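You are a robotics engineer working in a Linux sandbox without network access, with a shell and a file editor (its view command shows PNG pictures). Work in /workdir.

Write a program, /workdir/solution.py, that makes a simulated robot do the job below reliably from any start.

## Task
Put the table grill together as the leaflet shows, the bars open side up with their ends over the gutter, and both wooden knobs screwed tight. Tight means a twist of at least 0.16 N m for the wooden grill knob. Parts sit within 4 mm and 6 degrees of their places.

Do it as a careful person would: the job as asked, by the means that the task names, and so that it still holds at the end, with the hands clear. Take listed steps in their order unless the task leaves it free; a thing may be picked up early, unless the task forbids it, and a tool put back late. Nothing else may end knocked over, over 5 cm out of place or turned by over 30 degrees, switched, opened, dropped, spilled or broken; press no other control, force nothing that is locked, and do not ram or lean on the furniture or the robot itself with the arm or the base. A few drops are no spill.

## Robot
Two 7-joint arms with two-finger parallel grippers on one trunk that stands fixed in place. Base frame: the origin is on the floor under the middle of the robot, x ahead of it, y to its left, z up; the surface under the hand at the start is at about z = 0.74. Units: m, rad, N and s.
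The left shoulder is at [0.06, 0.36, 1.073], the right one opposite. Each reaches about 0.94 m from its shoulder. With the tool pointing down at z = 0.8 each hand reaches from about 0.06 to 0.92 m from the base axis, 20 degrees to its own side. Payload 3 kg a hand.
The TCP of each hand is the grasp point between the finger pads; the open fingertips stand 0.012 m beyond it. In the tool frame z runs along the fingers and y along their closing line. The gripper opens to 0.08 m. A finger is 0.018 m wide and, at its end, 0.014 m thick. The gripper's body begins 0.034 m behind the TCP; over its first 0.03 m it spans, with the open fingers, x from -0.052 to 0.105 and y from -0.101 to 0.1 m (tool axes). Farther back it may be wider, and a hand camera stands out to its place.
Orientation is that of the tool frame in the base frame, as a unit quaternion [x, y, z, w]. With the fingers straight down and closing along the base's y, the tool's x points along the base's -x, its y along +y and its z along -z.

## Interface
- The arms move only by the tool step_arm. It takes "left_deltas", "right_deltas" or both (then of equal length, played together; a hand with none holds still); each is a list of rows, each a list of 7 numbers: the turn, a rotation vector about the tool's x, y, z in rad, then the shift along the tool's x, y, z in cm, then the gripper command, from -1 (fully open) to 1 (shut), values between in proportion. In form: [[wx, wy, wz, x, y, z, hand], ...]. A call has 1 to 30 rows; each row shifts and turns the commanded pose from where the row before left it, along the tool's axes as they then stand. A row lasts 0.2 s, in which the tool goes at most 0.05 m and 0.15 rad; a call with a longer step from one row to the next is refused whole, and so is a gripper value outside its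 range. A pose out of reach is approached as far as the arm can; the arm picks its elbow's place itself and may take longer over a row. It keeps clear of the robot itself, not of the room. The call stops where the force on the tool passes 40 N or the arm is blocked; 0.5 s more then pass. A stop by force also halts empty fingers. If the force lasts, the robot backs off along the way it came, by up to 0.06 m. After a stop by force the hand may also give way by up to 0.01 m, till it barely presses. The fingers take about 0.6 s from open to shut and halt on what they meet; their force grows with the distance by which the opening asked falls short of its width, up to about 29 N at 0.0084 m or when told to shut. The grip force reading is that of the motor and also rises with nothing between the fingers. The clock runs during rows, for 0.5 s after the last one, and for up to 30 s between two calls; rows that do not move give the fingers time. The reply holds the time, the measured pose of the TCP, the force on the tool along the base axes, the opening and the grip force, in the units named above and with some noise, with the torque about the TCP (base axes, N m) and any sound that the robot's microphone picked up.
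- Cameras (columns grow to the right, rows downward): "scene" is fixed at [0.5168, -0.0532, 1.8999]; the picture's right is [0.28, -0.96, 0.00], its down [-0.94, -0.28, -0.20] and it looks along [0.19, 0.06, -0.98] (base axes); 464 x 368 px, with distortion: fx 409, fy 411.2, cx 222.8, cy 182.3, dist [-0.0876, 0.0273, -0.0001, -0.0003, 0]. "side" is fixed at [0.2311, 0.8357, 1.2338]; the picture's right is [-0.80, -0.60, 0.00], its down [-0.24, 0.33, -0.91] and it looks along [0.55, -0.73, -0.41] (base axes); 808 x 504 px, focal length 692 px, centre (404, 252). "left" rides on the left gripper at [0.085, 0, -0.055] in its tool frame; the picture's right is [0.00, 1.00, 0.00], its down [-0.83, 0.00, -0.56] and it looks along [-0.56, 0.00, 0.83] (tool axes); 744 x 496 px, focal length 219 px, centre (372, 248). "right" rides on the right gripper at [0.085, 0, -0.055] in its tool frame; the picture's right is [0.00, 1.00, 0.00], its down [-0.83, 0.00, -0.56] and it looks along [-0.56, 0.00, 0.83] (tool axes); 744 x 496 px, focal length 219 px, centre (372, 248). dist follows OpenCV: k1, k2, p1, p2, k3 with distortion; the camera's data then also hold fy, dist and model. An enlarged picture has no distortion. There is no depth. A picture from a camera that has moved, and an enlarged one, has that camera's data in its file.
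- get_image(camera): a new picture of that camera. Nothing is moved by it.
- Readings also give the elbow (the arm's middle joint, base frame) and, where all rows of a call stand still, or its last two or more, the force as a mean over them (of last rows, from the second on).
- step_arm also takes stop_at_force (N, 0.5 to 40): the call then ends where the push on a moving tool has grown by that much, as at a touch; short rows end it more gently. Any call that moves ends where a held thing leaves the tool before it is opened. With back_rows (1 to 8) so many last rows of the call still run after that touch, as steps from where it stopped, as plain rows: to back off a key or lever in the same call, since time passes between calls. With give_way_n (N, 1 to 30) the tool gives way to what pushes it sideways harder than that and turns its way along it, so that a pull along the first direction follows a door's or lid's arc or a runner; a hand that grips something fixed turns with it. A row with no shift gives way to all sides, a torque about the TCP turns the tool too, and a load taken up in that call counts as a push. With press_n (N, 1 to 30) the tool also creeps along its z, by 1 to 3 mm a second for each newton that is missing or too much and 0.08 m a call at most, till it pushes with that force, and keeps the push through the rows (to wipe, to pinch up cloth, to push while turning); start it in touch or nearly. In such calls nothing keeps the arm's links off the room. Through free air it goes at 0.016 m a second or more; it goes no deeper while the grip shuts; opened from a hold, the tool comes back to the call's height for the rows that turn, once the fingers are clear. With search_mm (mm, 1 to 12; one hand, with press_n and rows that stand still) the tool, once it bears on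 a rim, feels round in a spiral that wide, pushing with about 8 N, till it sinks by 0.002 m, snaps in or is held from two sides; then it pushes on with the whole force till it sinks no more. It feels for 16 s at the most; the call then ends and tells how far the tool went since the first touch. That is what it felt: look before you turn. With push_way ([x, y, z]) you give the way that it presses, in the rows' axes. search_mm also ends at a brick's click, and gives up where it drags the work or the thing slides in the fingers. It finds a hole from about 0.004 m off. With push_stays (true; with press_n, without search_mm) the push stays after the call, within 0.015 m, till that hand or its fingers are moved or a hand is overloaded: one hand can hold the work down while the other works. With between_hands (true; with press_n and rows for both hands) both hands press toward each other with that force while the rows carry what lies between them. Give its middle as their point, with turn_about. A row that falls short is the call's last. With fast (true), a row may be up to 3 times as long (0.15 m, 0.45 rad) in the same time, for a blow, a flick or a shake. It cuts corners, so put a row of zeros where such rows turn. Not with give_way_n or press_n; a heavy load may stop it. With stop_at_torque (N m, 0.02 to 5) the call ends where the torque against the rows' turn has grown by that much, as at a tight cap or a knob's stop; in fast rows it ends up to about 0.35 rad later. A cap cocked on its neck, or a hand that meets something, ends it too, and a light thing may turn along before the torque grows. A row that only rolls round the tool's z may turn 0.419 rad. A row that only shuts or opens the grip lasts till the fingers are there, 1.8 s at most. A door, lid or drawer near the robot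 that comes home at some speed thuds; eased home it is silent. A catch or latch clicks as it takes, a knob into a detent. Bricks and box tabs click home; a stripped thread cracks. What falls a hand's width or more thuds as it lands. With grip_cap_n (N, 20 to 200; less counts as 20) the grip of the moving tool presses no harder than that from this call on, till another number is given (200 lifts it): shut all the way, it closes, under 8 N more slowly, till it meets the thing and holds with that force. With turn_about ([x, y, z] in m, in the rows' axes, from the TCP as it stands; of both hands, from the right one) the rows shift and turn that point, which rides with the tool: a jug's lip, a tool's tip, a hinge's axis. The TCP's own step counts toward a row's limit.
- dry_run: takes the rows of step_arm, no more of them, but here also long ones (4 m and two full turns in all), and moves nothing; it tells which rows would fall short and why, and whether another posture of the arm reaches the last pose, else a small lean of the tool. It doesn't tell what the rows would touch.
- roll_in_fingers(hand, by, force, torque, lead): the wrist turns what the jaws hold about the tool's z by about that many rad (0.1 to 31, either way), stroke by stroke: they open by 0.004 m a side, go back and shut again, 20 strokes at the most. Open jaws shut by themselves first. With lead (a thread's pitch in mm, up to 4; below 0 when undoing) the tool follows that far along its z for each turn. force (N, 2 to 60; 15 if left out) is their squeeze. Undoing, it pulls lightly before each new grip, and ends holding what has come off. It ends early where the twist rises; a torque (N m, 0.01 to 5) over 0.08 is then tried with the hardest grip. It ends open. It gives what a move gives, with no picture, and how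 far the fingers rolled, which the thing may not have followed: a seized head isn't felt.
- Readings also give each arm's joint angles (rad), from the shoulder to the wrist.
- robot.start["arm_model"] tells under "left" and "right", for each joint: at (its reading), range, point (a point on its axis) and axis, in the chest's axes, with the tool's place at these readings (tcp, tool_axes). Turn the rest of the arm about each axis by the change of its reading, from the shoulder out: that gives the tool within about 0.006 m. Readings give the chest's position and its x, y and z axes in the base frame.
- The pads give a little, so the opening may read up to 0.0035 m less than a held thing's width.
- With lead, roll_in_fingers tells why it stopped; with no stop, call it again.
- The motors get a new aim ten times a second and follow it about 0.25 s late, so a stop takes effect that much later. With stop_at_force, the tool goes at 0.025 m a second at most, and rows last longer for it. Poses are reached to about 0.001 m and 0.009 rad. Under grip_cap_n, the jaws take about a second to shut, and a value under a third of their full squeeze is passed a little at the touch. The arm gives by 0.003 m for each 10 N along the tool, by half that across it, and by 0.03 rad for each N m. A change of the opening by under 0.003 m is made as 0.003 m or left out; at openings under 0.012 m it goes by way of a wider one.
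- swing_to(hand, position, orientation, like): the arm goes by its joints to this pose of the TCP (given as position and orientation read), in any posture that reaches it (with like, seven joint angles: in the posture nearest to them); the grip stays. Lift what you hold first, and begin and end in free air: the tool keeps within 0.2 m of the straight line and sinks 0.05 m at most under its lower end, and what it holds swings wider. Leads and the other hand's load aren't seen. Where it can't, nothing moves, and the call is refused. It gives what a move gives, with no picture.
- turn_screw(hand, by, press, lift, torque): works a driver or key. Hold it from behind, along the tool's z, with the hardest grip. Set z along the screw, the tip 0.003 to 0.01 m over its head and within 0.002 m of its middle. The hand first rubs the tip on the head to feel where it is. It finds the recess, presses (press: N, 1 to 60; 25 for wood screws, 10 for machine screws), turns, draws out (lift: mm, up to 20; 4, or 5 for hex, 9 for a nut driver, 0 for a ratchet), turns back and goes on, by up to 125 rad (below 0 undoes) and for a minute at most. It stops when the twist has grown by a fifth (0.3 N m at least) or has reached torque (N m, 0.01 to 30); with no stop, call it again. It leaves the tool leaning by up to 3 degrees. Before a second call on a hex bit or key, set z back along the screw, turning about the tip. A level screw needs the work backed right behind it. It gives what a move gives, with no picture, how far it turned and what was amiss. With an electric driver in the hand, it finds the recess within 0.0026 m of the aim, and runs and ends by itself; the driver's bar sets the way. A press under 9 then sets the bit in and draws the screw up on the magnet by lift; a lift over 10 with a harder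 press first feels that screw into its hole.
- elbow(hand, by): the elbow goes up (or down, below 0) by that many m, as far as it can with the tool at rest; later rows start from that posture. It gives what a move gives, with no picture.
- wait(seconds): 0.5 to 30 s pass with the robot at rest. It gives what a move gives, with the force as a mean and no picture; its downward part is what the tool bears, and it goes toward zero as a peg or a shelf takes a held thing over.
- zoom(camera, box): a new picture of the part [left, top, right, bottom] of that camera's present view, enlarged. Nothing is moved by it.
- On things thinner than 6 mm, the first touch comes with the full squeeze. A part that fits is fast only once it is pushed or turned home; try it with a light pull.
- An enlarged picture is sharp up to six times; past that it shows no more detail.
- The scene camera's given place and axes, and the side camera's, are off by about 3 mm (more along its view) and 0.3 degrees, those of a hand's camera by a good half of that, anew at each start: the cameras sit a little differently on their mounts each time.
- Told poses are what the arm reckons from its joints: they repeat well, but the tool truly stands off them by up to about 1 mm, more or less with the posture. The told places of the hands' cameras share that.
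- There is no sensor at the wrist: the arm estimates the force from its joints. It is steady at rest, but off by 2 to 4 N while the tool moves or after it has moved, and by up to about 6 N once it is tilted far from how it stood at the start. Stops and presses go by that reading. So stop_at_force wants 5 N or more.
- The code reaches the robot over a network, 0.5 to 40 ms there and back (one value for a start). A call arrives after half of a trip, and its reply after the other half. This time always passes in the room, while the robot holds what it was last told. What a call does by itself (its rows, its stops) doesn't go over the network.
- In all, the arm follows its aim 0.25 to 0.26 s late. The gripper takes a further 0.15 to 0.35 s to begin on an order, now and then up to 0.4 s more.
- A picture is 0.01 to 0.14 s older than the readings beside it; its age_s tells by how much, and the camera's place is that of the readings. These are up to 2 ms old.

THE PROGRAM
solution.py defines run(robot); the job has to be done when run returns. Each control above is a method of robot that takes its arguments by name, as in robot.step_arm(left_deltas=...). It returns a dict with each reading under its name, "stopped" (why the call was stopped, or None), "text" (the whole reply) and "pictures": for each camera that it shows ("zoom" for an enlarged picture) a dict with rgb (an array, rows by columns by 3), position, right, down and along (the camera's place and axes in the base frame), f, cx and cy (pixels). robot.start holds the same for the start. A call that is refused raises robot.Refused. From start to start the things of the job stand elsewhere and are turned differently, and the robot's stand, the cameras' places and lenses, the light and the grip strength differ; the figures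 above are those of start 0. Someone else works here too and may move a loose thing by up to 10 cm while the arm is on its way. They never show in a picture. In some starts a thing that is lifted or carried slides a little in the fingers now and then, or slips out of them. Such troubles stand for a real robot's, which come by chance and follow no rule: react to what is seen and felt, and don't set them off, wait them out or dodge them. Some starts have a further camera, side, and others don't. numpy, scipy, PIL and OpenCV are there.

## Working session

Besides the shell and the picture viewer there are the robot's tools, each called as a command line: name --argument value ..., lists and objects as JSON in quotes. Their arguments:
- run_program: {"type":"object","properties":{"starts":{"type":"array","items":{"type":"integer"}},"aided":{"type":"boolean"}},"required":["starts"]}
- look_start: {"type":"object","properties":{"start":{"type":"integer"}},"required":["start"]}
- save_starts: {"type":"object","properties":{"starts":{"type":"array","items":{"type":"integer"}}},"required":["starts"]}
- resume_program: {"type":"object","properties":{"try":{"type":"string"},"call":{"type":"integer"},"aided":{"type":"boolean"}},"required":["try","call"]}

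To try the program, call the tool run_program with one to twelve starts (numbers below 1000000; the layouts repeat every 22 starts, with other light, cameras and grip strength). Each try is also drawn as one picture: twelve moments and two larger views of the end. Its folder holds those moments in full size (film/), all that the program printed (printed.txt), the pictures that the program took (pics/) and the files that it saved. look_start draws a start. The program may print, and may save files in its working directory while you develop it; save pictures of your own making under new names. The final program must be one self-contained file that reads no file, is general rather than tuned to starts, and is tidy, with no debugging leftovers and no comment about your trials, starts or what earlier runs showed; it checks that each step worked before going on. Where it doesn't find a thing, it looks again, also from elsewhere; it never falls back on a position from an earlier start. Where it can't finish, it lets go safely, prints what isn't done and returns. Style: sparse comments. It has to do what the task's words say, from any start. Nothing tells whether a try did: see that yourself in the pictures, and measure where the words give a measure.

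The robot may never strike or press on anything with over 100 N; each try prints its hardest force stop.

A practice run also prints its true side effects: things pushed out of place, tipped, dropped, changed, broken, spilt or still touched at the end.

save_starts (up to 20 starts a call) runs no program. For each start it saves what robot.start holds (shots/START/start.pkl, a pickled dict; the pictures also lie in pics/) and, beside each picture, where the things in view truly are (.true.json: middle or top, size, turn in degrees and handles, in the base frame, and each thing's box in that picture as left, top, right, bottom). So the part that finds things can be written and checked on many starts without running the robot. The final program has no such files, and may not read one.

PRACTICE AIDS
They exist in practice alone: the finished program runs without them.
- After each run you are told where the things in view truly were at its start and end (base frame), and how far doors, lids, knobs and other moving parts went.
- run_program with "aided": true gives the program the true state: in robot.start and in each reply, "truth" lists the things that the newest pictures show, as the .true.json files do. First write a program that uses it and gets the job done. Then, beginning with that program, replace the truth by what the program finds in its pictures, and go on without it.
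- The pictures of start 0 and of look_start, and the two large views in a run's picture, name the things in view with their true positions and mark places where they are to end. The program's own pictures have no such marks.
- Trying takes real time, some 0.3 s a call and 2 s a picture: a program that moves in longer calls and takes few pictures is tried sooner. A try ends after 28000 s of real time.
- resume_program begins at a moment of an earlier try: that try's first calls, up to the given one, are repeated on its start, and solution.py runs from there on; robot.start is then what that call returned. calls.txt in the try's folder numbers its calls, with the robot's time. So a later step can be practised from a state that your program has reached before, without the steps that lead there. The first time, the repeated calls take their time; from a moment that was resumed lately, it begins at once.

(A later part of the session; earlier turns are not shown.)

```bash
cd /workdir && sed -n 305,365p runs/029_start70/log.txt | cut -c1-220
```

```text
[685 900s]   shut 2.20 41.10 [-0.8 -0.2  0.3]
[689 905s] !!!!!!!! TROUBLE DROP bar
[695 916s]    swung left (0.50 0.24) [ -43.   -51.5   19.5  170.8   51.9   62.1 -101.4]
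[709 921s]    swung left (0.29 0.23) [ 3.7 34.2 -0.5 74.8  1.2 82.9  3. ]
[713 926s]    swung right (0.70 0.24) [ 2.3 33.8 -1.3 75.4  1.1 82.7  0.9]
[722 932s] survey body [632.3 -71.8 740.4] yaw -90.1 pitch -0.0 roll 0.1 m 0.43 err[0.8 0.2 0.4] 0
[722 932s]   review gutter [527.8 -71.7 797.6] yaw 89.8 pitch 0.1 roll -0.0 m 0.47 err[ 0.8 -0.7  0.6] 0 (0.97 0.13) 0.48
[722 932s]   review bar [ 626.2 -177.   828.1] yaw 179.3 pitch -2.4 roll -3.5 m 0.51 err[ 0.2 -0.   0.1] 2 (0.67 1.82) 0.51
[722 932s]   review bar [ 625.4 -134.9  828.1] yaw -0.6 pitch 2.3 roll -0.4 m 0.48 err[0.4 0.1 0.1] 2 (0.46 0.59) 0.48
[722 932s]   review bar [625.3 -92.8 828.7] yaw -0.5 pitch 2.4 roll -0.2 m 0.50 err[0.3 0.2 0.7] 2 (0.96 0.49) 0.47
[722 932s]   review bar [625.7 -51.1 828. ] yaw -0.5 pitch 2.4 roll -1.3 m 0.52 err[ 0.7 -0.1  0. ] 2 (0.31 0.82) 0.52
[722 932s]   review bar [625.4  -9.  828.3] yaw -0.5 pitch 2.5 roll -1.0 m 0.50 err[ 0.4 -0.   0.3] 3 (0.66 0.71) 0.51
[724 932s]   weighed bar [579.7 327.6 758.3] yaw -99.7 pitch -0.3 roll 62.1 m 0.43 err[ 1.7 -1.4 11.3] 0 0.58 -> bar [578.8 329.  746.1] yaw -99.6 pitch -0.2 roll 36.6 m 0.60 err[ 0.8 -0.  -0.9] 0 0.74
[724 932s]   parts (4 2 1 6 2)
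[724 932s] == fill bar [-105.    -6.4   87.4]
[724 932s] plan 7.43 left [578.8 329.  746.1] [ 2.5 13.4 10.5] [-0.2 -0.4 -0.9]
[725 962s]    swung right (0.51 0.16) [ -43.   -51.5   19.3  170.9   51.8   62.  -101.5]
[729 970s]   seen bar [579.  329.1 746. ] yaw -99.4 pitch 0.2 roll 36.5 m 0.60 err[ 1.   0.1 -1. ] 1
[731 971s]   seen bar [579.  329.1 746.5] yaw -99.5 pitch 0.2 roll 36.2 m 0.60 err[ 1.   0.1 -0.5] 1
[735 976s]   down 0.94 [-0.  -0.7  1. ] [ 1.8 -0.1  2.8] 10.40
[736 978s]   shut 4.80 41.00 [ 1.6 -0.3  1.7]
[736 978s] !!!!!!!! TROUBLE the fingers did not get round the bar
[742 987s]    swung left (0.35 0.14) [ -43.   -51.6   19.6  170.8   51.9   61.9 -101.4]
[756 992s]    swung left (0.63 0.37) [ 4.7 32.8 -0.8 77.1  1.  82.2  3.8]
[760 997s]    swung right (0.53 0.13) [ 1.9 32.2 -1.5 77.9  1.1 81.7  0.3]
[769 1003s] survey body [632.3 -71.8 740.3] yaw -90.1 pitch -0.0 roll 0.0 m 0.43 err[0.8 0.2 0.3] 0
[769 1003s]   review gutter [527.9 -71.6 797.5] yaw 89.8 pitch 0.1 roll 0.1 m 0.49 err[ 0.9 -0.6  0.5] 0 (0.90 0.20) 0.49
[769 1003s]   review bar [ 626.4 -177.   827.9] yaw 179.3 pitch -2.4 roll -3.4 m 0.50 err[ 0.4  0.  -0.1] 2 (0.67 1.80) 0.50
[769 1003s]   review bar [ 625.5 -135.   828. ] yaw -0.6 pitch 2.3 roll -0.6 m 0.49 err[ 0.5 -0.   0. ] 2 (0.53 0.63) 0.49
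[769 1003s]   review bar [625.4 -93.  827.8] yaw -0.6 pitch 2.5 roll 1.4 m 0.47 err[ 0.4  0.  -0.2] 3 (0.45 0.85) 0.47
[769 1003s]   review bar [625.9 -51.2 827.7] yaw -0.5 pitch 2.4 roll -1.5 m 0.51 err[ 0.9 -0.2 -0.3] 2 (0.41 0.88) 0.51
[769 1003s]   review bar [625.5  -9.1 828. ] yaw -0.5 pitch 2.5 roll -0.9 m 0.51 err[ 0.5 -0.1  0. ] 3 (0.61 0.67) 0.51
[771 1003s]   weighed bar [577.3 329.3 745.6] yaw -98.9 pitch -0.4 roll 36.4 m 0.53 err[ 1.3  0.3 -1.4] 0 0.66 -> bar [577.3 329.1 745.7] yaw -98.9 pitch -0.3 roll 36.5 m 0.60 err[ 1.3  0.1 -1.3] 0 0.74
[771 1003s]   parts (4 2 1 6 2)
[771 1003s] == fill bar [-105.    -6.4   87.4]
[771 1003s] plan 10.68 left [577.3 329.1 745.7] [ 0.  13.1  9.8] [-0.  -0.4 -0.9]
[772 1028s]    swung right (0.41 0.06) [ -43.   -51.6   19.5  170.8   51.9   61.8 -101.6]
[776 1035s]   seen bar [577.5 329.1 746.3] yaw -98.8 pitch -0.2 roll 36.3 m 0.61 err[ 1.5  0.1 -0.7] 0
[778 1036s]   seen bar [577.4 328.9 746.7] yaw -98.8 pitch -0.0 roll 36.2 m 0.57 err[ 1.4 -0.1 -0.3] 0
[780 1040s]   down 0.18 [0.2 0.  0.2] [-0.1  1.3  2.6] 10.40
[781 1041s]   shut 4.80 41.00 [-0.6  1.6  0.2]
[781 1041s] !!!!!!!! TROUBLE the fingers did not get round the bar
[787 1054s]    swung left (0.67 0.23) [ -42.9  -51.6   19.5  170.9   52.2   61.8 -101.4]
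[801 1059s]    swung left (0.41 0.05) [ 2.7 35.3 -1.1 73.   1.  83.7  1.5]
[805 1065s]    swung right (0.20 0.21) [ 3.4 35.4 -0.8 73.   1.2 83.4  2.5]
[814 1071s] survey body [632.2 -71.7 740.5] yaw -90.0 pitch -0.0 roll 0.0 m 0.42 err[0.7 0.3 0.5] 0
[814 1071s]   review gutter [527.8 -71.7 797.7] yaw 89.8 pitch 0.0 roll 0.2 m 0.48 err[ 0.8 -0.7  0.7] 0 (0.91 0.24) 0.49
[814 1071s]   review bar [ 626.2 -176.9  828.1] yaw 179.3 pitch -2.4 roll -3.5 m 0.51 err[0.2 0.1 0.1] 2 (0.58 1.85) 0.51
[814 1071s]   review bar [ 625.4 -135.2  828.2] yaw -0.6 pitch 2.3 roll -0.8 m 0.49 err[ 0.4 -0.2  0.2] 2 (0.64 0.76) 0.49
[814 1071s]   review bar [625.4 -92.9 828. ] yaw -0.6 pitch 2.5 roll 2.0 m 0.47 err[ 0.4  0.1 -0. ] 3 (0.42 1.12) 0.47
[814 1071s]   review bar [625.6 -51.3 827.7] yaw -0.5 pitch 2.4 roll -1.6 m 0.51 err[ 0.6 -0.3 -0.3] 2 (0.63 0.95) 0.51
[814 1071s]   review bar [625.4  -9.5 827.9] yaw -0.5 pitch 2.4 roll -1.2 m 0.49 err[ 0.4 -0.5 -0.1] 2 (0.83 0.79) 0.49
[816 1071s]   weighed bar [575.4 329.4 746.4] yaw -98.6 pitch -0.5 roll 36.5 m 0.53 err[ 0.4  0.4 -0.6] 1 0.67 -> bar [575.4 329.3 746.6] yaw -98.6 pitch -0.2 roll 36.6 m 0.59 err[ 0.4  0.3 -0.4] 0 0.73
[816 1071s]   parts (4 2 1 6 2)
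[816 1071s] == fill bar [-105.    -6.4   87.4]
[816 1071s] plan 15.11 left [575.4 329.3 746.6] [-2.5 13.4 10.5] [ 0.2 -0.4 -0.9]
[817 1103s]    swung right (0.33 0.26) [ -43.   -51.4   19.5  170.7   51.8   61.9 -101.5]
[821 1110s]   seen bar [575.8 329.5 747.8] yaw -98.5 pitch -0.2 roll 36.9 m 0.64 err[0.8 0.5 0.8] 1
[823 1112s]   seen bar [575.7 329.5 747.6] yaw -98.4 pitch -0.1 roll 36.9 m 0.64 err[0.7 0.5 0.6] 1
[825 1116s]   down 0.50 [0.9 0.4 0.7] [-0.1  0.5  0.5] 10.70
[826 1117s]   shut 4.40 41.00 [0.1 0.4 0.7]
```

```bash
cd /workdir && sed -n 336,440p solution.py; echo ......; sed -n 700,950p solution.py
```

```text
def likeness(colours, tint):
    """A tint is the chroma relative to the table's, and how far that may be off."""
    return np.exp(-((colours - np.float32(tint[:2])) ** 2).sum(-1) / np.float32(2 * tint[2] ** 2))


def edge_maps(edges, blur, shrink=1):
    """For eight directions, how much nearer to an edge each pixel is than its surroundings are."""
    strength, direction = edges
    maps = []
    for k in range(8):
        lines = strength * np.clip(1.6 - abs((direction - k + 4) % 8 - 4), 0, 1)
        lines = cv2.resize(lines, None, fx=1 / shrink, fy=1 / shrink, interpolation=cv2.INTER_AREA)
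        near = np.minimum(cv2.GaussianBlur(lines, (0, 0), blur / shrink) * (2.5 * blur), 1)
        width = int(10 * blur / shrink) | 1
        maps.append((120 * (near - .7 * cv2.blur(near, (width, width)))).astype(np.int8))
    return np.array(maps)


def direction_bins(tangents):
    return np.round(np.arctan2(tangents[..., 1], tangents[..., 0]) * 8 / np.pi).astype(int) % 8


class Thing:
    def __init__(self, kind, T):
        self.kind, self.solid, self.T = kind, kind.solid, T
        self.match, self.merit, self.origin = 0, 0, T

    @property
    def place(self):
        return self.T[:3, 3]

    @property
    def lean(self):
        """By what angle it has tipped from its usual way of lying."""
        upright = max((self.T @ twin)[2, 2] for twin in self.kind.twins)
        return np.degrees(np.arccos(min(1, upright))) * (self.kind is not KNOB)

    def freedom(self, doubt):
        """That doubt about its pose, less what no picture can tell: a knob's roll."""
        axis = np.r_[0, 0, 0, self.T[:3, 0]] * (self.kind is KNOB)
        return doubt - np.outer(axis, axis @ doubt)


class View:
    """An undistorted picture. Its camera T may be corrected by a fit, as far as doubt allows."""

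    def __init__(self, rgb, T, focal, centre, doubt, camera, hands):
        self.rgb, self.T, self.focal, self.centre = rgb, T, focal, centre
        self.doubt, self.camera, self.hands = doubt, camera, hands
        image = cv2.GaussianBlur(np.sqrt(rgb.astype(np.float32) + 4) * 16, (0, 0), .8)
        self.image = cv2.transform(image, 1.8 * np.eye(3) - .8 / 3)
        self.size = np.array(rgb.shape[1::-1])
        self.noise = grain(norm(self.image[2:, 1:-1] - self.image[:-2, 1:-1], axis=2) / 2 ** .5)
        self.maps, self.correction = {}, np.zeros(6)

    @property
    def eye(self):
        return self.T[:3, 3]

    def anchor(self):
        """Keeps the camera near where a fit has put it."""
        self.doubt, self.correction = self.doubt * .3, np.zeros(6)

    def project(self, points):
        local = (points - self.eye) @ self.T[:3, :3]
        return self.centre + self.focal * local[..., :2] / np.maximum(local[..., 2:], 1e-3)

    def depth(self, points):
        return (points - self.eye) @ self.T[:3, 2]

    def shows(self, points, others=()):
        pixels = self.project(points)
        seen = ((pixels > 5) & (pixels < self.size - 6)).all(1)
        blockers = [(solid, T, 1.5) for solid, T in self.hands] + [(o.solid, o.T, -.15) for o in others]
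        for solid, T, margin in blockers:
            back = inv(T)
            eye, local = apply(back, self.eye), apply(back, points)
            sight = unit(local - eye)
            near = np.flatnonzero(seen & (norm(np.cross(sight, eye), axis=1) < solid.radius))
            if len(near):
                seen[near] = ~solid.hides(eye, local[near], margin)
        return seen

    def visible(self, thing, others, most=500):
        solid = thing.solid
        index = solid.outline(apply(inv(thing.T), self.eye), 1 + len(solid.points) // (3 * most))
        return index[self.shows(apply(thing.T, solid.points[index]), [o for o in others if o is not thing])]

    def colours(self, points):
        pixels = np.clip(self.project(points).round().astype(int), 1, self.size - 2)
        return np.mean([self.rgb[pixels[:, 1] + i, pixels[:, 0] + j] for i, j in np.ndindex(2, 2)], axis=0)

    @property
    def edges(self):
        if not self.maps:
            self.maps['edges'] = thin_edges(self.image)
        return self.maps['edges']

    def edge_maps(self, level):
        if level not in self.maps:
            self.maps[level] = edge_maps(self.edges, 1.2 * 2 ** level, 2 ** level)
        return self.maps[level]

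    def edges_near(self, points, tangents, reach):
        """Offsets and strengths of the edges that run beside the model's points, and the pixel normals."""
......


class Camera:
    def __init__(self, name, picture):
        self.name, self.lens = name, picture
        self.size = np.array(picture['rgb'].shape[1::-1])
        self.told = self.told_pose(picture)
        self.fix, self.white = np.eye(4), np.zeros(2, np.float32)

    @staticmethod
    def told_pose(picture):
        return rigid(picture['position'], np.c_[picture['right'], picture['down'], picture['along']])

    def pixels(self, T, points):
        lens, local = self.lens, apply(inv(T), points)
        local[:, 2] = np.maximum(local[:, 2], .2 * norm(local, axis=1))
        matrix = np.array([[lens['f'], 0, lens['cx']], [0, lens.get('fy', lens['f']), lens['cy']], [0, 0, 1]])
        distortion = np.array(lens.get('dist', np.zeros(5)), float)
        return cv2.projectPoints(local, np.zeros(3), np.zeros(3), matrix, distortion)[0][:, 0]


class Arm:
    UPPER, FORE, WRIST_OFFSET, TOOL = 326.6, 392.8, 88, 207

    def __init__(self, name, start):
        model = start['arm_model'][name]
        chest = rigid(start['chest position'], np.transpose(start['chest axes']))
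        self.name, self.side = name, 1 if name == 'left' else -1
        self.shoulder = apply(chest, 1000 * np.array(model['point'][1]))
        self.rolls = np.sort(self.side * np.degrees(model['range'][6]))
        self.camera = Camera(name, start['pictures'][name])
        self.opening, self.parked, self.load, self.in_hand, self.grasp = 80, False, None, None, None
        self.read(start)
        self.mount = inv(self.T) @ self.camera.told

    def read(self, reply):
        def reading(key):
            return np.array(reply[f'{self.name}_{key}'])
        self.width, self.squeeze = 1000 * reading('grip_width'), reading('finger_force')
        self.force, self.elbow = reading('contact_force'), 1000 * reading('elbow')
        self.roll = self.side * np.degrees(reading('joint angles')[6])
        self.stand(pose(1000 * reading('position'), Rotation.from_quat(reading('orientation')).as_matrix()))

    def stand(self, T):
        self.T = T
        if self.load:
            self.load.T = T @ self.in_hand

    def holds(self, grasp):
        width, leeway = grasp.becomes.width, 5 * grasp.rolls
        return self.opening == 0 and max(.6, width - 4 - leeway) < self.width < width + 2.5 + leeway

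    def take(self, thing, grasp):
        """The jaws centre and square what they shut on; for the rest it stays as it was seen."""
        slack = step_between(inv(grasp.T), inv(self.T) @ thing.T) * (1, 0, 1, 0, 1, 0)
        self.load, self.in_hand, self.grasp = thing, nudged(inv(grasp.becomes.T), slack), grasp.becomes

    def overhead(self, T):
        """A pose over that one from which the arm can swing freely."""
        out = (T[:3, 3] - self.shoulder) * (1, 1, 0)
        place = self.shoulder + unit(out) * min(norm(out), 720)
        return pose((*place[:2], max(T[2, 3], SWING_HEIGHT)), T[:3, :3])

    def posture(self, T):
        """With the elbow up: the reach to spare, the forearm's twist and the tool's roll."""
        z = T[:3, 2]
        forearm = unit((T[:3, 3] - self.shoulder) * (1, 1, 0))
        for _ in range(4):
            out = unit(forearm - (forearm @ z) * z)
            arm = T[:3, 3] - self.TOOL * z - self.WRIST_OFFSET * out - self.shoulder
            length, level = norm(arm), unit(arm * (1, 1, 0))
            corner = np.arccos(min(1, (self.FORE ** 2 + length ** 2 - self.UPPER ** 2) / (2 * self.FORE * length)))
            dip = corner + .21 - np.arcsin(arm[2] / length)
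            forearm = level * np.cos(dip) - UP * np.sin(dip)
        under = -level * np.sin(dip) - UP * np.cos(dip)
        twist = np.degrees(np.arctan2(z @ np.cross(forearm, under), z @ under))
        roll = np.degrees(np.arctan2(-out @ T[:3, 1], -out @ T[:3, 0]))
        return self.UPPER + self.FORE - length, twist, self.rolls.mean() + wrap(roll - self.rolls.mean())

    def strain(self, T):
        """How awkward that pose is; infinite where the arm cannot take it."""
        spare, twist, roll = self.posture(T)
        room = min(roll - self.rolls[0], self.rolls[1] - roll)
        if spare < 6 or abs(twist) > 125 or room < 8:
            return np.inf
        return max(0, 25 - spare) / 10 + max(0, abs(twist) - 70) / 30 + max(0, 30 - room) / 15 + abs(roll) / 120

    def line(self, start, goal, speed=45):
        """Poses, one for each row, that turn the way round on which the wrist keeps off its stop."""
        quaternion = Rotation.from_matrix(goal[:3, :3] @ start[:3, :3].T).as_quat()
        swing = heading(goal[:3, 3] - self.shoulder) - heading(start[:3, 3] - self.shoulder)
        roll = self.posture(start)[2]
        natural = swing + self.posture(goal)[2] - (self.roll + wrap(roll - self.roll) if start is self.T else roll)
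        yaw = wrap(2 * np.degrees(np.arctan2(quaternion[2], quaternion[3])))
        if abs(yaw) > 30:
            yaw = natural + wrap(yaw - natural)
        step = step_between(start, pose(goal[:3, 3], (turn('z', -yaw) @ goal)[:3, :3]))
        rows = max(norm(step[:3]) / speed, (norm(step[3:]) + np.radians(abs(yaw))) / .145)
        path = []
        for s in eased(int(np.ceil(1.58 * rows)) or 1):
            T = nudged(start, s * step)
            path.append(pose(T[:3, 3], (turn('z', s * yaw) @ T)[:3, :3]))
        return path

    def through(self, goals, speed=45):
        return [T for start, goal in zip([self.T] + goals, goals) for T in self.line(start, goal, speed)]

    def rows(self, path):
        rows = []
        for A, B in zip([self.T] + path, path):
            step = inv(A) @ B
            turned = Rotation.from_matrix(step[:3, :3]).as_rotvec()
            rows.append(np.r_[turned, step[:3, 3] / 10, 1 - self.opening / 40].tolist())
        return rows

    def solids(self, camera):
        opening = 2 * round(self.width / 2)
        if camera is self.camera:
            return [(hand_solid(opening, False), self.T)]
        along = unit(apply(self.T, np.array([0, 0, -self.TOOL])) - self.elbow)
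        across = unit(np.cross(UP, along))
        return [(hand_solid(opening), self.T), (FOREARM, pose(self.elbow, np.c_[across, np.cross(along, across), along]))]


class Rig:
    def __init__(self, robot):
        self.robot = robot
        self.arms = self.left, self.right = Arm('left', robot.start), Arm('right', robot.start)
        self.scene = Camera('scene', robot.start['pictures']['scene'])

    def other(self, arm):
        return self.right if arm is self.left else self.left

    def call(self, control, **arguments):
        try:
            reply = getattr(self.robot, control)(**arguments)
        except self.robot.Refused as refusal:
            raise Trouble(f'{control} was refused: {refusal}')
        if 'left_position' in reply:
            for arm in self.arms:
                arm.read(reply)
        return reply

    def play(self, paths, **options):
        """Takes the hands along their paths together; tells why they were stopped, if they were."""
        count = max(map(len, paths.values()))
        paths = {arm: path + path[-1:] * (count - len(path)) for arm, path in paths.items()}
        for row in range(0, count, 30):
            rows = {f'{arm.name}_deltas': arm.rows(path[row:row + 30]) for arm, path in paths.items()}
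            reply = self.call('step_arm', **rows, **options)
            if reply['stopped']:
                return reply['stopped']

    def shortfall(self, arm, goals):
        """Why the hand cannot go straight through those poses; empty if it can."""
        path = arm.through(goals)
        rows = arm.rows(path[::-(len(path) // 30 + 1)][::-1])
        reply = self.call('dry_run', **{f'{arm.name}_deltas': rows})
        return reply['text'].partition('fall short')[2]

    def swing(self, arm, T):
        """Goes by the joints, which puts the elbow up and unwinds the wrist; does nothing where that is refused."""
        _, twist, roll = arm.posture(T)
        like = (-arm.side * heading(T[:3, 3] - arm.shoulder), 10, 0, 110, -arm.side * twist, 60, arm.side * roll)
        try:
            reply = self.call('swing_to', hand=arm.name, position=(T[:3, 3] / 1000).tolist(), like=np.radians(like).tolist(),
                              orientation=Rotation.from_matrix(T[:3, :3]).as_quat().tolist())
        except Trouble as trouble:
            return
        if reply['stopped']:
            raise Trouble(reply['stopped'])

    def move(self, ways, speed=45, within=6):
        """Takes each hand through its poses in free air, and corrects it till it is that near the last."""
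        paths = {arm: arm.through(goals, speed) + goals[-1:] for arm, goals in ways.items()}
        for _ in range(3):
            stopped = self.play(paths)
            if stopped:
                raise Trouble(stopped)
            misses = {arm: np.hypot(*np.multiply(gap(arm.T, goals[-1]), (1, 1.5))) for arm, goals in ways.items()}
            paths = {arm: arm.through(ways[arm][-1:]) + ways[arm][-1:] for arm in ways if misses[arm] > within}
            if not paths or max(misses.values()) > 30:
                break
        if max(misses.values()) > 6:
            raise Trouble('a hand did not get to its place')

    def feel(self, arm, goal, force=6, speed=1.5):
        """A slow straight move that ends at a touch; tells how far it fell short."""
        step = step_between(arm.T, goal)
        count = int(max(norm(step[:3]) / speed, norm(step[3:]) / .02)) + 1
        self.play({arm: [nudged(arm.T, step * (k + 1) / count) for k in range(count)]}, stop_at_force=force)
        return (goal[:3, 3] - arm.T[:3, 3]) @ unit(step[:3])

    def grip(self, openings):
        for arm, opening in openings.items():
            arm.opening = opening
        self.play({arm: [arm.T] for arm in openings})

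    def zoom(self, camera, low, high):
        size = np.clip((high - low) / camera.size, 1 / 6, .999).max() * camera.size
        low = np.clip((low + high - size) / 2, 0, camera.size - size)
        picture = self.call('zoom', camera=camera.name, box=[*map(int, low), *map(int, low + size)])['pictures']['zoom']
        told = camera.told_pose(picture)
        for arm in self.arms:
            if arm.camera is camera:
                arm.stand(told @ inv(arm.mount))
        doubt = spread(.7, .08) if camera is self.scene else spread(.4, .1)
        return View(picture['rgb'], told @ camera.fix, picture['f'], np.array([picture['cx'], picture['cy']]) - .5,
                    doubt, camera, [solid for arm in self.arms for solid in arm.solids(camera)])

    def look(self, arm, points, border=10):
        """An enlarged view of those points from that hand, or from the scene camera if there is none."""
        camera = arm.camera if arm else self.scene
        pixels = camera.pixels((arm.T @ arm.mount if arm else camera.told) @ camera.fix, points)
        pixels = np.clip(pixels, 0, camera.size)
        return self.zoom(camera, pixels.min(0) - border, pixels.max(0) + border)

    def mosaic(self, low, high, focal=1150):
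        """The scene camera's view of that part of the table, put together from enlargements."""
        camera = self.scene
        pixels = camera.pixels(camera.told, grid(low, high, 20, TABLE + 20))
        pixels = pixels[((pixels > 0) & (pixels < camera.size)).all(1)]
        size = np.floor(camera.size * min(1, camera.lens['f'] / focal))
        counts = np.ceil((np.ptp(pixels, axis=0) - 6) / (size - 6)).astype(int)
        corners = pixels.min(0) + np.array(list(np.ndindex(*counts))) * (size - 6)
        return stitch([self.zoom(camera, corner, corner + size) for corner in corners
                       if ((pixels > corner + 3) & (pixels < corner + size - 3)).all(1).sum() > 8])

    def calibrate(self, arm):
        """Finds how the camera truly sits on the hand, from its view of the open fingers."""
        pads = Thing(FingerPads(), arm.T)
        view = self.look(arm, apply(arm.T, pads.solid.points), 18)
        view.T, view.hands, pads.T = arm.mount, [], np.eye(4)
        grope(pads, [view], spread(2, 0))
        view.T, view.doubt, pads.T = inv(pads.T) @ view.T, spread(2, .17), np.eye(4)
        fit({pads: spread(0, 0)}, [view])
        if pads.match > .4:
            arm.camera.fix = inv(arm.mount) @ view.T


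# ---------------------------------------------------------------- what lies where

TABLE_LOW, TABLE_HIGH = (480, -680), (1000, 680)


def resting(along, about, rise=0, tilt=0):
    return spread((along, along, rise), (tilt, tilt, about))


def bottom(solid, T):
    return apply(T, solid.corners)[:, 2].min()
```

```bash
cd /workdir && cat src/60_job.py | sed -n 1,300p
```

```text
# ---------------------------------------------------------------- the job

class Job:
    def __init__(self, robot):
        self.rig = Rig(robot)
        self.body = self.room = None
        self.parts, self.lost, self.failed = [], [], []
        self.filled, self.tight = {}, set()
        self.retreats = 0

    @property
    def things(self):
        held = [arm.load for arm in self.rig.arms]
        return [thing for thing in [self.body] + self.parts if thing and thing not in held]

    @property
    def loose(self):
        return [part for part in self.things[1:] if part not in self.filled.values()]

    @property
    def aboard(self):
        """The parts that lie in or on the body, in their places or not."""
        return [part for part in self.things[1:] if bottom(part.solid, part.T) > TABLE + 15
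                and (abs(apply(inv(self.body.T), part.place)[:2]) < (192, 123)).all()]

    @property
    def ceiling(self):
        return max([TABLE + 88] + [apply(thing.T, thing.solid.corners)[:, 2].max() for thing in self.things])

    @property
    def undone(self):
        return [slot for step in STEPS for slot in step if slot not in (self.tight if slot.kind is KNOB else self.filled)]

    @property
    def carrier(self):
        return next((arm for arm in self.rig.arms if arm.load), None)

    # Moving about

    def aloft(self, arm, T):
        """That pose, raised till hand and load clear all that stands on the table."""
        low = bottom(hand_solid(80), T) - 8
        if arm.load:
            low = min(low, bottom(arm.load.solid, T @ arm.in_hand))
        return raised(T, max(0, self.ceiling + 12 - low))

    def travel(self, arm, goal):
        """Goes over everything to the goal: straight where the arm can follow, else by its joints and higher."""
        way = [self.aloft(arm, arm.T), self.aloft(arm, goal), goal]
        if not arm.parked and not self.rig.shortfall(arm, way):
            return self.rig.move({arm: way}, 35 if arm.load else 45)
        self.rise(arm)
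        self.rig.swing(arm, arm.overhead(goal))
        if 'other arm' in self.rig.shortfall(arm, way[1:]):
            raise Trouble('the other arm is in the way')
        self.rig.move({arm: way[1:]})

    def rise(self, arm):
        if arm.T[2, 3] < SWING_HEIGHT - 20:
            self.rig.play({arm: arm.through([self.aloft(arm, arm.T), arm.overhead(arm.T)])})
        arm.parked = False

    def park(self, arm):
        """Takes the hand to where its camera overlooks the grill; with a load, aside but still over the table."""
        if arm.load:
            self.travel(arm, self.aloft(arm, pose((700, 400 * arm.side, TABLE), arm.T[:3, :3])))
        elif not arm.parked:
            goal = tool_down((360, 420 * arm.side, TABLE + 280), -45 * arm.side, 30)
            self.rise(arm)
            self.rig.swing(arm, goal)
            self.rig.move({arm: [goal]})
            arm.parked = True

    def withdraw(self):
        """Takes the hands back and up from whatever they were at."""
        rig = self.rig
        rig.play({arm: [arm.T] for arm in rig.arms})
        for arm in rig.arms:
            if arm.load and not arm.holds(arm.grasp):
                self.lost.append(Thing(arm.load.kind, arm.load.origin))
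                arm.load = None
            if not arm.load and arm.opening == 0:
                rig.grip({arm: min(80, 2 * round(arm.width / 2) + 8)})
            if not arm.load and not arm.parked:
                rig.play({arm: arm.through([arm.T @ shift(z=-45)], 15)})
        rig.play({arm: arm.through([self.aloft(arm, arm.T)], 15) for arm in rig.arms})

    # Looking

    def survey(self):
        """Finds the body and, with both hands free, all the parts that are not in their places yet."""
        rig = self.rig
        for arm in sorted(rig.arms, key=lambda arm: -arm.side * arm.T[1, 3]):
            self.park(arm)
        if not self.body:
            for arm in rig.arms:
                rig.calibrate(arm)
        free = [arm for arm in rig.arms if not arm.load]
        scene = rig.mosaic(TABLE_LOW, TABLE_HIGH)
        afar = [rig.look(arm, grid((540, -280), (940, 240), 100, TABLE + 40)) for arm in free]
        views = []
        aside = 12 * (self.body is not None) * RANDOM.uniform(-2, 2)
        for x, y, z, pitch, near in ((750, 330, 280, -12, 80), (700, 165, 260, -8, -120)):
            for arm in free:
                arm.opening = 80
                self.travel(arm, tool_down((x - abs(aside), y * arm.side + aside, TABLE + z), 0, pitch))
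                views.append(rig.look(arm, grid((540, near), (980, 600), 20, TABLE) * (1, arm.side, 1)))
        if self.body:
            self.fit_body([scene] + afar + views)
        if not self.body or self.body.match < BODY.merit:
            body = find_body(scene, afar + views, self.body, self.aboard)
            if body.match > max(BODY.merit - .05, self.body.match if self.body else 0):
                self.body = self.body or body
                self.shift_body(body.T)
            elif not self.body or self.body.match < BODY.merit - .1:
                raise Trouble('the body is not in sight')
        DEV.log('survey', DEV.say(self.body))  # DEV
        if self.carrier:
            return
        for view in [scene] + views[-2:]:
            balance_white(view, self.things)
        self.review([scene] + afar + views[-2:])
        known, earlier = [self.body, *self.filled.values()], self.loose + self.lost
        search = Search([scene] + views, known, self.peer)
        self.parts = search.run(earlier)[1:]
        self.lost = list(filter(search.open_to, earlier))[-3:]
        self.room = Room(scene, self.things, self.room)
        DEV.log('  parts', [sum(p.kind is k for p in self.parts) for k in PARTS], *['\n      ' + DEV.say(p) for p in self.parts if p not in known and DEV.off(p)])  # DEV
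        DEV.show('survey', [scene] + views, self.things)  # DEV

    def peer(self, thing):
        return [self.rig.look(arm, apply(thing.T, thing.solid.corners), 12) for arm in self.rig.arms]

    def review(self, views):
        """Strikes off the places that their parts have left."""
        covered = any(slot.kind is BAR for slot in self.filled)
        for slot, part in list(self.filled.items()):
            if covered and part.kind in (BRICK, BEARER):
                continue
            others = [thing for thing in self.things if thing is not part]
            there, anywhere = Thing(part.kind, part.T), Thing(part.kind, part.T)
            fit({there: resting(.7, .4, .5, .4)}, [copy.copy(view) for view in views], others)
            settle(anywhere, [copy.copy(view) for view in views], others, resting(1.5, 1, 1.5, 1.5), (3,))
            if part.kind in STEEL and anywhere.match < part.kind.merit - .08:
                lengthwise = spread((12, 1, 1), (1.5, 1, .7), part.T[:3, :3])
                settle(anywhere, [copy.copy(view) for view in views], others, lengthwise, (1.5, 3))
            DEV.log('  review', DEV.say(anywhere), slot.miss(anywhere, self.body), there.match)  # DEV
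            best = anywhere if anywhere.match > there.match + .08 else there
            if best.match < part.kind.merit - .3 or not slot.holds(best, self.body):
                print(f'a {part.kind.name} has left its place')
                DEV.log('!!!!!!!! TROUBLE review', DEV.say(best))  # DEV
                part.T = best.T
                del self.filled[slot]
                self.tight.discard(slot)

    def shift_body(self, T):
        for thing in self.aboard:
            thing.T = T @ inv(self.body.T) @ thing.T
        self.body.T = T

    def fit_body(self, views):
        body = Thing(BODY, self.body.T)
        settle(body, views, self.parts, resting(1.5, .4, .5, .1), (1.5, 4), BODY.merit)
        self.body.match = body.match
        if body.match > BODY.merit - .1:
            self.shift_body(body.T)
            for view in views:
                view.anchor()

    def sight_body(self, points=OUTLINE):
        """Fits the body anew to all three cameras' views of those points of it, and gives the views."""
        views = [self.rig.look(looker, apply(self.body.T, points), 15) for looker in (None, *self.rig.arms)]
        self.fit_body(views)
        DEV.log('  ', DEV.say(self.body))  # DEV
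        if self.body.match < BODY.merit - .1:
            DEV.show('nobody', views, [self.body], self.parts)  # DEV
            raise Trouble('the body is not where it was')
        return views

    def sight_part(self, arm, thing, views):
        """Adds a view from that hand, and fits the thing and its neighbours to all the views."""
        views.append(self.rig.look(arm, apply(thing.T, thing.solid.corners), 30))
        settle(thing, views, self.things, resting(1.5, 5 if thing.kind is KNOB else 1, 1.5, 1.5), (1.4, 3), .45)
        near = [part for part in self.loose if clearance(thing.solid, thing.T, [part], 40) < 40]
        fit({part: resting(1.5, 3 if part.kind is KNOB else 1, 1.5, 1.5) for part in [thing] + near}, views, self.things)
        fit({thing: spread(0, 0)}, views[-1:], self.things, blurs=[.7])
        DEV.log('  seen', DEV.say(thing))  # DEV
        if thing.match < thing.kind.merit - .2:
            DEV.show('gone', views, [thing], self.things)  # DEV
            raise Trouble(f'the {thing.kind.name} is not where it was')

    def sight_load(self, arm, views):
        """Finds how the load truly lies in the fingers."""
        load, axes = arm.load, arm.T[:3, :3]
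        load.T = arm.T @ arm.in_hand
        if arm.grasp.rolls:
            load.T = rolled_right([load], views, self.things, range(-30, 31, 15)).T
        settle(load, views, self.things, spread((2, .5, 1.5), (1.5, 2, .5), axes), (1.5, 3, 6), load.kind.merit - .08)
        DEV.log('  held', DEV.say(load), 'slid', step_between(arm.in_hand, inv(arm.T) @ load.T) * (1, 1, 1, 57, 57, 57))  # DEV
        DEV.show('held', views, [load, self.body], self.things)  # DEV
        if load.match < load.kind.merit - .2 or not arm.holds(arm.grasp):
            raise Trouble(f'the {load.kind.name} is not in the fingers as it should be')
        arm.in_hand = inv(arm.T) @ load.T

    # Handling

    def bring_body(self):
        """Slides the body with both hands to where all its places are in reach; tells whether it did."""
        rig, body, aboard = self.rig, self.body, self.aboard
        around = [part for part in self.loose if part not in aboard]
        goal = station(rig.arms, body, self.room, around)
        if goal is body.T:
            return False
        way = body_way(body, goal, self.room, around)
        grips = wall_grips(rig.arms, way, self.parts, functools.partial(self.misgiving, body))
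        DEV.log('body way', [(*map(int, T[:2, 3]), int(heading(T[:3, 0]))) for T in way], [g.T[:3, 3] for g in grips.values()])  # DEV
        if not grips:
            return False
        # These count only for as long as the body stays where it is.
        self.failed += [(body.place, body.T @ grasp.T) for grasp in grips.values()]
        self.park(rig.right)
        for arm, grasp in grips.items():
            arm.opening = grasp.wide
            self.travel(arm, raised(body.T @ grasp.T, 60))
        self.sight_body()
        rig.move({arm: [raised(body.T @ grasp.T, 22)] for arm, grasp in grips.items()}, within=1.2)
        for arm, grasp in grips.items():
            if rig.feel(arm, body.T @ grasp.T, 7, 3) > 4:
                raise Trouble('a finger met the body')
        rig.grip({arm: 0 for arm in rig.arms})
        if not all(arm.holds(grasp) for arm, grasp in grips.items()):
            raise Trouble('the body is not in the fingers')
        poses = sampled([body.T] + way[1:], 6, 1.5)
        held = {arm: inv(body.T) @ arm.T for arm in rig.arms}
        stopped = rig.play({arm: [T @ held[arm] for T in poses] for arm in rig.arms})
        DEV.log('slid', stopped, [(arm.width, arm.squeeze, arm.force, gap(arm.T, goal @ held[arm])) for arm in rig.arms])  # DEV
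        self.shift_body(min(poses, key=lambda T: sum(gap(arm.T, T @ held[arm])[0] for arm in rig.arms)))
        rig.grip({arm: grasp.wide for arm, grasp in grips.items()})
        rig.move({arm: [raised(arm.T, 60)] for arm in rig.arms})
        self.sight_body()
        if stopped:
            raise Trouble('the body did not follow')
        return True

    def reach_round(self, arm, thing, grasp):
        """Brings the open fingers down round the thing, as the hand's camera shows it."""
        rig, views = self.rig, []

        def aim():
            for slack in (0, 1.5):
                _, T, opening = take_cost(arm, thing, grasp, self.things, self.room, slack)
                if T is not None:
                    arm.opening = opening
                    return T
            raise Trouble(f'there is no room to take the {thing.kind.name} so')

        self.failed.append((thing.place, thing.T @ grasp.T))
        self.park(rig.other(arm))
        self.travel(arm, raised(aim(), 110))
        self.sight_part(arm, thing, views)
        rig.move({arm: [raised(aim(), 42)]})
        self.sight_part(arm, thing, views)
        DEV.show('pick', views, [thing], self.things)  # DEV
        T = aim()
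        between_jaws = unit(UP - T[2, 1] * T[:3, 1])
        rig.move({arm: [shift(*between_jaws * (32 if thing.kind is KNOB else 22)) @ T]}, within=1)
        short = rig.feel(arm, T, 7, 2.5)
        if short >= 3:
            short = rig.feel(arm, T, 7, 1.5)
        DEV.log('  down', short, step_between(T, arm.T)[:3], arm.force, arm.width)  # DEV
        if short < 3:
            rig.grip({arm: 0})
            DEV.log('  shut', arm.width, arm.squeeze, arm.force)  # DEV
        if short >= 3 or not arm.holds(grasp):
            raise Trouble(f'the fingers did not get round the {thing.kind.name}')
        self.failed.pop()

    def pick(self, arm, thing, twin, grasp):
        thing.T = thing.T @ twin
        self.reach_round(arm, thing, grasp)
        thing.origin = thing.T
        arm.take(thing, grasp)
        self.rig.move({arm: [raised(arm.T, 30)]}, 15)
        DEV.drop(self, arm)  # DEV

    def release(self, arm):
        arm.load = None
        self.rig.grip({arm: arm.grasp.release})
        self.rig.move({arm: [raised(arm.T, 60)]}, 20)

    def shove(self, arm, start, move):
        """Slides a part along the table under the shut fingertips."""
        rig, arm.opening = self.rig, 2
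        self.park(rig.other(arm))
        self.travel(arm, raised(start, 25))
        if 3 < rig.feel(arm, raised(start, -9), 6, 1.5) < 15:
            pressed = raised(arm.T, -3)
            rig.play({arm: arm.through([pressed, shift(*move) @ pressed], 5)})
```

```bash
cd /workdir && cat src/60_job.py | sed -n 300,560p; sed -n 365,385p runs/029_start70/log.txt | cut -c1-200
```

```text
            rig.play({arm: arm.through([pressed, shift(*move) @ pressed], 5)})
            DEV.log('  shoved', move, arm.force)  # DEV
        rig.move({arm: [raised(arm.T, 40)]}, 15)

    def secure_knobs(self):
        """Moves lying knobs back from the edge of their board, off which they would roll at the first jolt."""
        while self.retreats < 4:
            brinks = [(self.room.brink(part), part) for part in self.loose if part.kind is KNOB]
            brink, knob = min(brinks + [(np.inf, None)], key=first)
            retreat = brink < 2 and Route(self, STEPS[-1][0]).best_retreat(knob)
            DEV.log('brinks', [b for b, _ in brinks], retreat and (knob.place, retreat[0].name, retreat[2].T[:3, 3], retreat[3]))  # DEV
            if not retreat:
                return
            self.retreats += 1
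            arm, twin, grasp, move = retreat
            knob.T = knob.T @ twin
            self.reach_round(arm, knob, grasp)
            goal = shift(*move) @ arm.T
            self.rig.move({arm: [raised(arm.T, 5), raised(goal, 5)]}, 10)
            self.rig.feel(arm, raised(goal, -.5), 5, 1)
            knob.T = shift(*move) @ knob.T
            self.rig.grip({arm: grasp.wide})
            self.rig.move({arm: [raised(arm.T, 60)]}, 15)
            self.survey()

    def put_down(self, arm):
        """Sets the load down where it was taken, or else on a free part of the table."""
        T = resting_place(arm, self.things, self.room)
        self.park(self.rig.other(arm))
        self.travel(arm, raised(T, 30))
        short = self.rig.feel(arm, raised(T, -12), 5, 1.5)
        DEV.log('  put down', T[:3, 3], short)  # DEV
        self.release(arm)

    def pass_on(self, giver, twin, grasp):
        rig, taker, thing = self.rig, self.rig.other(giver), giver.load
        held, taken = inv(giver.in_hand), twin @ grasp.T
        cost, M = meeting({giver: held, taker: taken}, self.ceiling, self.body)
        if M is None:
            raise Trouble('the hands cannot meet')
        DEV.log('meeting', cost, M[:3, 3], [(a.name, (M @ T)[:3, 2], (M @ T)[:3, 0], a.posture(M @ T)) for a, T in ((giver, held), (taker, taken))])  # DEV
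        taker.opening = grasp.wide
        self.park(taker)
        self.travel(giver, M @ held)
        self.travel(taker, M @ taken @ shift(z=-90))
        self.sight_load(giver, [rig.look(arm, apply(thing.T, thing.solid.corners), 25) for arm in (taker, giver)])
        T = thing.T @ taken
        rig.move({taker: [T @ shift(z=-35)]}, within=1)
        short = rig.feel(taker, T, 7, 4)
        if short < 3:
            rig.grip({taker: 0})
        DEV.log('  in', short, step_between(T, taker.T)[:3], taker.force, giver.force, taker.width)  # DEV
        if short >= 3 or not taker.holds(grasp):
            raise Trouble('the hands did not meet')
        giver.load, thing.T = None, thing.T @ twin
        taker.take(thing, grasp)
        rig.grip({giver: giver.grasp.wide})
        rig.move({giver: [giver.T @ shift(z=-90)]}, 20)
        self.park(giver)

    def line_up(self, arm, slot):
        """Brings the load over its place as the cameras show both; gives the tool's pose for letting go."""
        rig = self.rig

        def aim():
            held = Grasp(inv(arm.in_hand), arm.grasp.width, 0, arm.grasp.gaps)
            T = give_cost(arm, slot, self.body, held, self.things)[1]
            if T is None:
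                raise Trouble(f'the {slot.kind.name} cannot be put in as it is held')
            return T

        self.park(rig.other(arm))
        self.travel(arm, raised(aim(), 34))
        for _ in range(4):
            self.sight_load(arm, self.sight_body(slot.surroundings))
            T = aim()
            far, angle = gap(arm.T, raised(T, 34))
            rig.move({arm: [raised(T, 34)]}, within=.9)
            if far < 5 and angle < 3:
                return T
        raise Trouble(f'the {slot.kind.name} does not stay put in the fingers')

    def lower(self, arm, T, slot):
        """Lets the load down to T, hopping it round about till it is felt and seen to be in."""
        rig, axes = self.rig, self.body.T[:3, :2]
        for offset in slot.hops:
            goal = shift(*axes @ offset) @ T
            if any(offset):
                up = raised(arm.T, 2.5)
                rig.play({arm: [up, pose((*goal[:2, 3], up[2, 3]), goal[:3, :3])]})
            short = rig.feel(arm, goal, 6, 1.5)
            DEV.log('  lowered', offset, short, step_between(goal, arm.T)[:3], arm.force)  # DEV
            if short < slot.slack:
                self.sight_load(arm, self.sight_body(slot.surroundings))
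                DEV.log('  before', slot.offside(arm.load, self.body))  # DEV
                if slot.offside(arm.load, self.body) < 3:
                    return True
                if short < 2:
                    break
        rig.move({arm: [raised(T, 34)]}, 15)

    def put_in(self, arm, slot):
        load = arm.load
        if not any(self.lower(arm, self.line_up(arm, slot), slot) for _ in range(3)):
            raise Trouble(f'the {slot.kind.name} does not go in')
        self.release(arm)
        load.T = self.body.T @ slot.nearest(load, self.body)
        load.T = raised(load.T, 8 * (slot.kind is KNOB))
        views = self.sight_body(slot.surroundings)
        settle(load, views, self.things, resting(1.5, 1, 1.5, 1.5), (1.5, 4), load.kind.merit - .08)
        DEV.log('  left', DEV.say(load), 'miss', slot.miss(load, self.body), (inv(self.body.T @ slot.T) @ load.T)[:3, 3])  # DEV
        DEV.show('left', views, [load, self.body], self.things)  # DEV
        if load.match < load.kind.merit - .22 or not slot.holds(load, self.body):
            raise Trouble(f'the {slot.kind.name} has not settled in its place')
        self.filled[slot] = load

    def tighten(self, slot):
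        """Takes the knob on its stud from above and rolls it down till it is tight."""
        rig, knob = self.rig, self.filled.pop(slot)
        upright = raised(self.body.T @ slot.T, knob.place[2] - (self.body.T @ slot.T)[2, 3])
        _, arm, knob.T = min(((arm.strain(upright @ twin @ AXIAL.T) - 2 * (not arm.parked), arm, upright @ twin)
                              for arm in rig.arms for twin in KNOB.twins), key=first)
        self.reach_round(arm, knob, AXIAL)
        rig.play({arm: [pose((*upright[:2, 3], arm.T[2, 3]), tool_down((0, 0, 0), heading(-arm.T[:3, 0]))[:3, :3])] * 2})
        # The knob slips in the fingers at a twist that goes with their strength.
        twist = float(np.clip(.0105 * arm.squeeze, 1.25 * TIGHT, 1.75 * TIGHT))
        for _ in range(5):
            reply = rig.call('roll_in_fingers', hand=arm.name, by=31, force=15, torque=twist, lead=PITCH)
            DEV.log('  rolled', step_between(upright @ AXIAL.T, arm.T)[:3], arm.force, arm.width)  # DEV
            if reply['stopped']:
                break
        for torque in DEV.torques: rig.call('roll_in_fingers', hand=arm.name, by=3, force=15, torque=torque, lead=PITCH)  # DEV
        rig.grip({arm: 50})
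        rig.move({arm: [raised(arm.T, 60)]}, 20)
        knob.T = self.body.T @ slot.T
        views = self.sight_body(slot.surroundings)
        settle(knob, views, self.things, resting(1, 0, 2, 1.5), (1.5, 3), .4)
        DEV.log('  left', DEV.say(knob), 'miss', slot.miss(knob, self.body), (inv(self.body.T @ slot.T) @ knob.T)[:3, 3])  # DEV
        seated = slot.holds(knob, self.body) and apply(inv(self.body.T @ slot.T), knob.place)[0] < 3
        if knob.match < KNOB.merit - .2 or not seated or 'torque' not in (reply['stopped'] or ''):
            raise Trouble('the knob has not gone down tight')
        self.filled[slot] = knob
        self.tight.add(slot)

    # The steps

    def misgiving(self, thing, T):
        """How much speaks against taking the thing with the tool in that pose, for having failed there."""
        return sum(3 + 5 * np.exp(-np.hypot(*np.divide(gap(T, tool), (8, 15))) ** 2)
                   for place, tool in self.failed if norm(place - thing.place) < 7)

    def fetch(self, route):
        """Takes up a part for the route's slot; one that is hemmed in is slid into the open first."""
        for shoves in range(3):
            parts = [part for part in self.loose if part.kind is route.kind]
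            if not parts:
                raise Trouble(f'no {route.kind.name} is in sight')
            place = apply(self.body.T, route.slot.T[:3, 3])
            parts = sorted(set(parts) & set(self.aboard), key=lambda part: norm(part.place - place))[:1] or parts
            cost, take = route.best_take(parts)
            hemmed = cost > AWKWARD or self.misgiving(take[1], LEVEL) > {BRICK: 1, KNOB: 5}.get(route.kind, np.inf)
            if not take or hemmed and not shoves:
                shove = route.best_shove(parts, cost)
                if shove:
                    self.shove(*shove)
                    self.survey()
                    continue
            if take:
                DEV.log('plan', cost, take[0].name, take[1].place, take[3].T[:3, 3], take[3].T[:3, 2])  # DEV
                return self.pick(*take)
            if not self.bring_body():
                break
            route.known.clear()
        raise Trouble(f'no {route.kind.name} can be taken')

    def fill(self, slot):
        DEV.log('== fill', slot.kind.name, slot.T[:3, 3])  # DEV
        route = Route(self, slot)
        for part in self.loose:
            if part.kind is slot.kind and slot.holds(part, self.body):
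                self.filled[slot] = part
                return
        if not self.carrier:
            self.fetch(route)
        for passes in (2, 1):
            step = route.onward(self.carrier, self.carrier.grasp, passes)[1]
            if step:
                self.pass_on(self.carrier, *step)
        self.put_in(self.carrier, slot)

    def work(self):
        self.survey()
        if not self.filled and not self.carrier:
            self.secure_knobs()
            self.bring_body()
        begun = len(self.undone)
        for step in STEPS:
            slots = [slot for slot in step if slot in self.undone]
            if step is STEPS[-1] and len(self.undone) < begun:
                self.survey()
                if self.undone != slots:
                    raise Trouble('the grill is not ready for its knobs')
            for slot in sorted(slots, key=lambda slot: apply(self.body.T, slot.T[:3, 3])[1]):
                if slot not in self.filled:
                    self.fill(slot)
                if slot.kind is KNOB:
                    self.tighten(slot)
        self.survey()
        if self.undone:
            raise Trouble('the grill is not complete')
        self.stand_clear()

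    def stand_clear(self):
        if self.carrier:
            self.put_down(self.carrier)
        for arm in sorted(self.rig.arms, key=lambda arm: -arm.side * arm.T[1, 3]):
            self.park(arm)

    def give_up(self):
        for _ in range(3):
            try:
                self.withdraw()
                self.stand_clear()
                break
            except Trouble as trouble:
                print(trouble)
        missing = collections.Counter(slot.kind.name for slot in self.undone)
        print('Not done:', ', '.join(f'{count} x {name}' for name, count in missing.items()) or 'the last check')


def run(robot):
    job, setbacks = Job(robot), collections.Counter()
    while max(setbacks.values(), default=0) < 9:
        try:
            if setbacks:
                job.withdraw()
            if job.carrier and setbacks[len(job.undone)] >= 2:
                job.put_down(job.carrier)
            return job.work()
        except Trouble as trouble:
            print(trouble)
            DEV.log('!!!!!!!! TROUBLE', trouble)  # DEV
            setbacks[len(job.undone)] += 1
    job.give_up()
[826 1117s]   shut 4.40 41.00 [0.1 0.4 0.7]
[832 1124s]    body [632.4 -71.4 740.5] yaw -90.0 pitch -0.0 roll 0.1 m 0.35 err[0.9 0.6 0.5] 0
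[832 1124s]   held bar [625.9  34.5 861.9] yaw -0.6 pitch 5.0 roll 14.6 m 0.52 err[ 0.9 -0.5  0.9] 5 slid [ -0.6   2.1  -0.  -13.7  -2.7   2.8]
[837 1128s]    body [632.2 -71.3 740.6] yaw -90.0 pitch -0.0 roll 0.1 m 0.36 err[0.7 0.7 0.6] 0
[837 1128s]   held bar [626.6  33.5 862.9] yaw 0.3 pitch 3.0 roll -1.8 m 0.50 err[0.6 0.5 0.9] 3 slid [-0.1  0.1 -0.2  1.5 -0.2 -0.2]
[839 1136s]   lowered (0 0) 0.70 [-0.7 -0.1  0.7] [-0.4  2.   3.8]
[842 1136s]    body [632.4 -71.4 740.6] yaw -90.0 pitch -0.1 roll 0.1 m 0.33 err[0.9 0.6 0.6] 0
[842 1136s]   held bar [625.1  32.9 828.8] yaw -0.3 pitch 2.5 roll -1.9 m 0.53 err[ 1.1 -0.1  0.8] 3 slid [ 0.2 -0.2  0.   2.1  0.2 -0. ]
[842 1136s]   before -0.20
[847 1140s]    body [632.4 -71.3 740.7] yaw -90.0 pitch -0.1 roll 0.1 m 0.34 err[0.9 0.7 0.7] 0
[847 1140s]   left bar [625.1  32.3 828.2] yaw 0.1 pitch 2.4 roll -2.6 m 0.55 err[1.1 0.3 0.2] 2 miss (1.50 1.33) [-0.7 -1.3 -0. ]
[849 1146s]    swung left (0.32 0.13) [ -42.9  -51.6   19.5  170.9   51.9   61.7 -101.5]
[863 1151s]    swung left (0.33 0.26) [ 4.  33.1 -0.2 76.7  0.9 82.3  3.9]
[867 1156s]    swung right (0.55 0.17) [ 1.  32.7 -0.1 77.3  0.2 82.1  0.8]
[876 1163s] survey body [632.2 -71.7 740.5] yaw -90.0 pitch -0.1 roll 0.1 m 0.42 err[0.7 0.3 0.5] 0
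[876 1163s]   review gutter [527.8 -71.6 797.6] yaw 89.8 pitch 0.1 roll 0.0 m 0.47 err[ 0.8 -0.6  0.6] 0 (0.91 0.15) 0.47
[876 1163s]   review bar [ 626.2 -177.4  828. ] yaw 179.9 pitch -2.4 roll -3.4 m 0.50 err[0.2 0.6 0. ] 2 (0.97 1.70) 0.50
[876 1163s]   review bar [ 625.4 -135.6  828.1] yaw -0.1 pitch 2.4 roll -0.8 m 0.48 err[0.4 0.4 0.1] 2 (0.98 0.43) 0.49
[876 1163s]   review bar [625.3 -93.6 828.6] yaw -0.1 pitch 2.5 roll 0.1 m 0.48 err[0.3 0.4 0.6] 2 (1.20 0.04) 0.48
[876 1163s]   review bar [625.7 -51.9 828. ] yaw -0.0 pitch 2.4 roll -1.4 m 0.51 err[0.7 0.1 0. ] 2 (1.14 0.74) 0.51
[876 1163s]   review bar [625.4  -9.8 828.3] yaw -0.0 pitch 2.4 roll -1.8 m 0.52 err[0.4 0.2 0.3] 2 (1.19 0.93) 0.52
```

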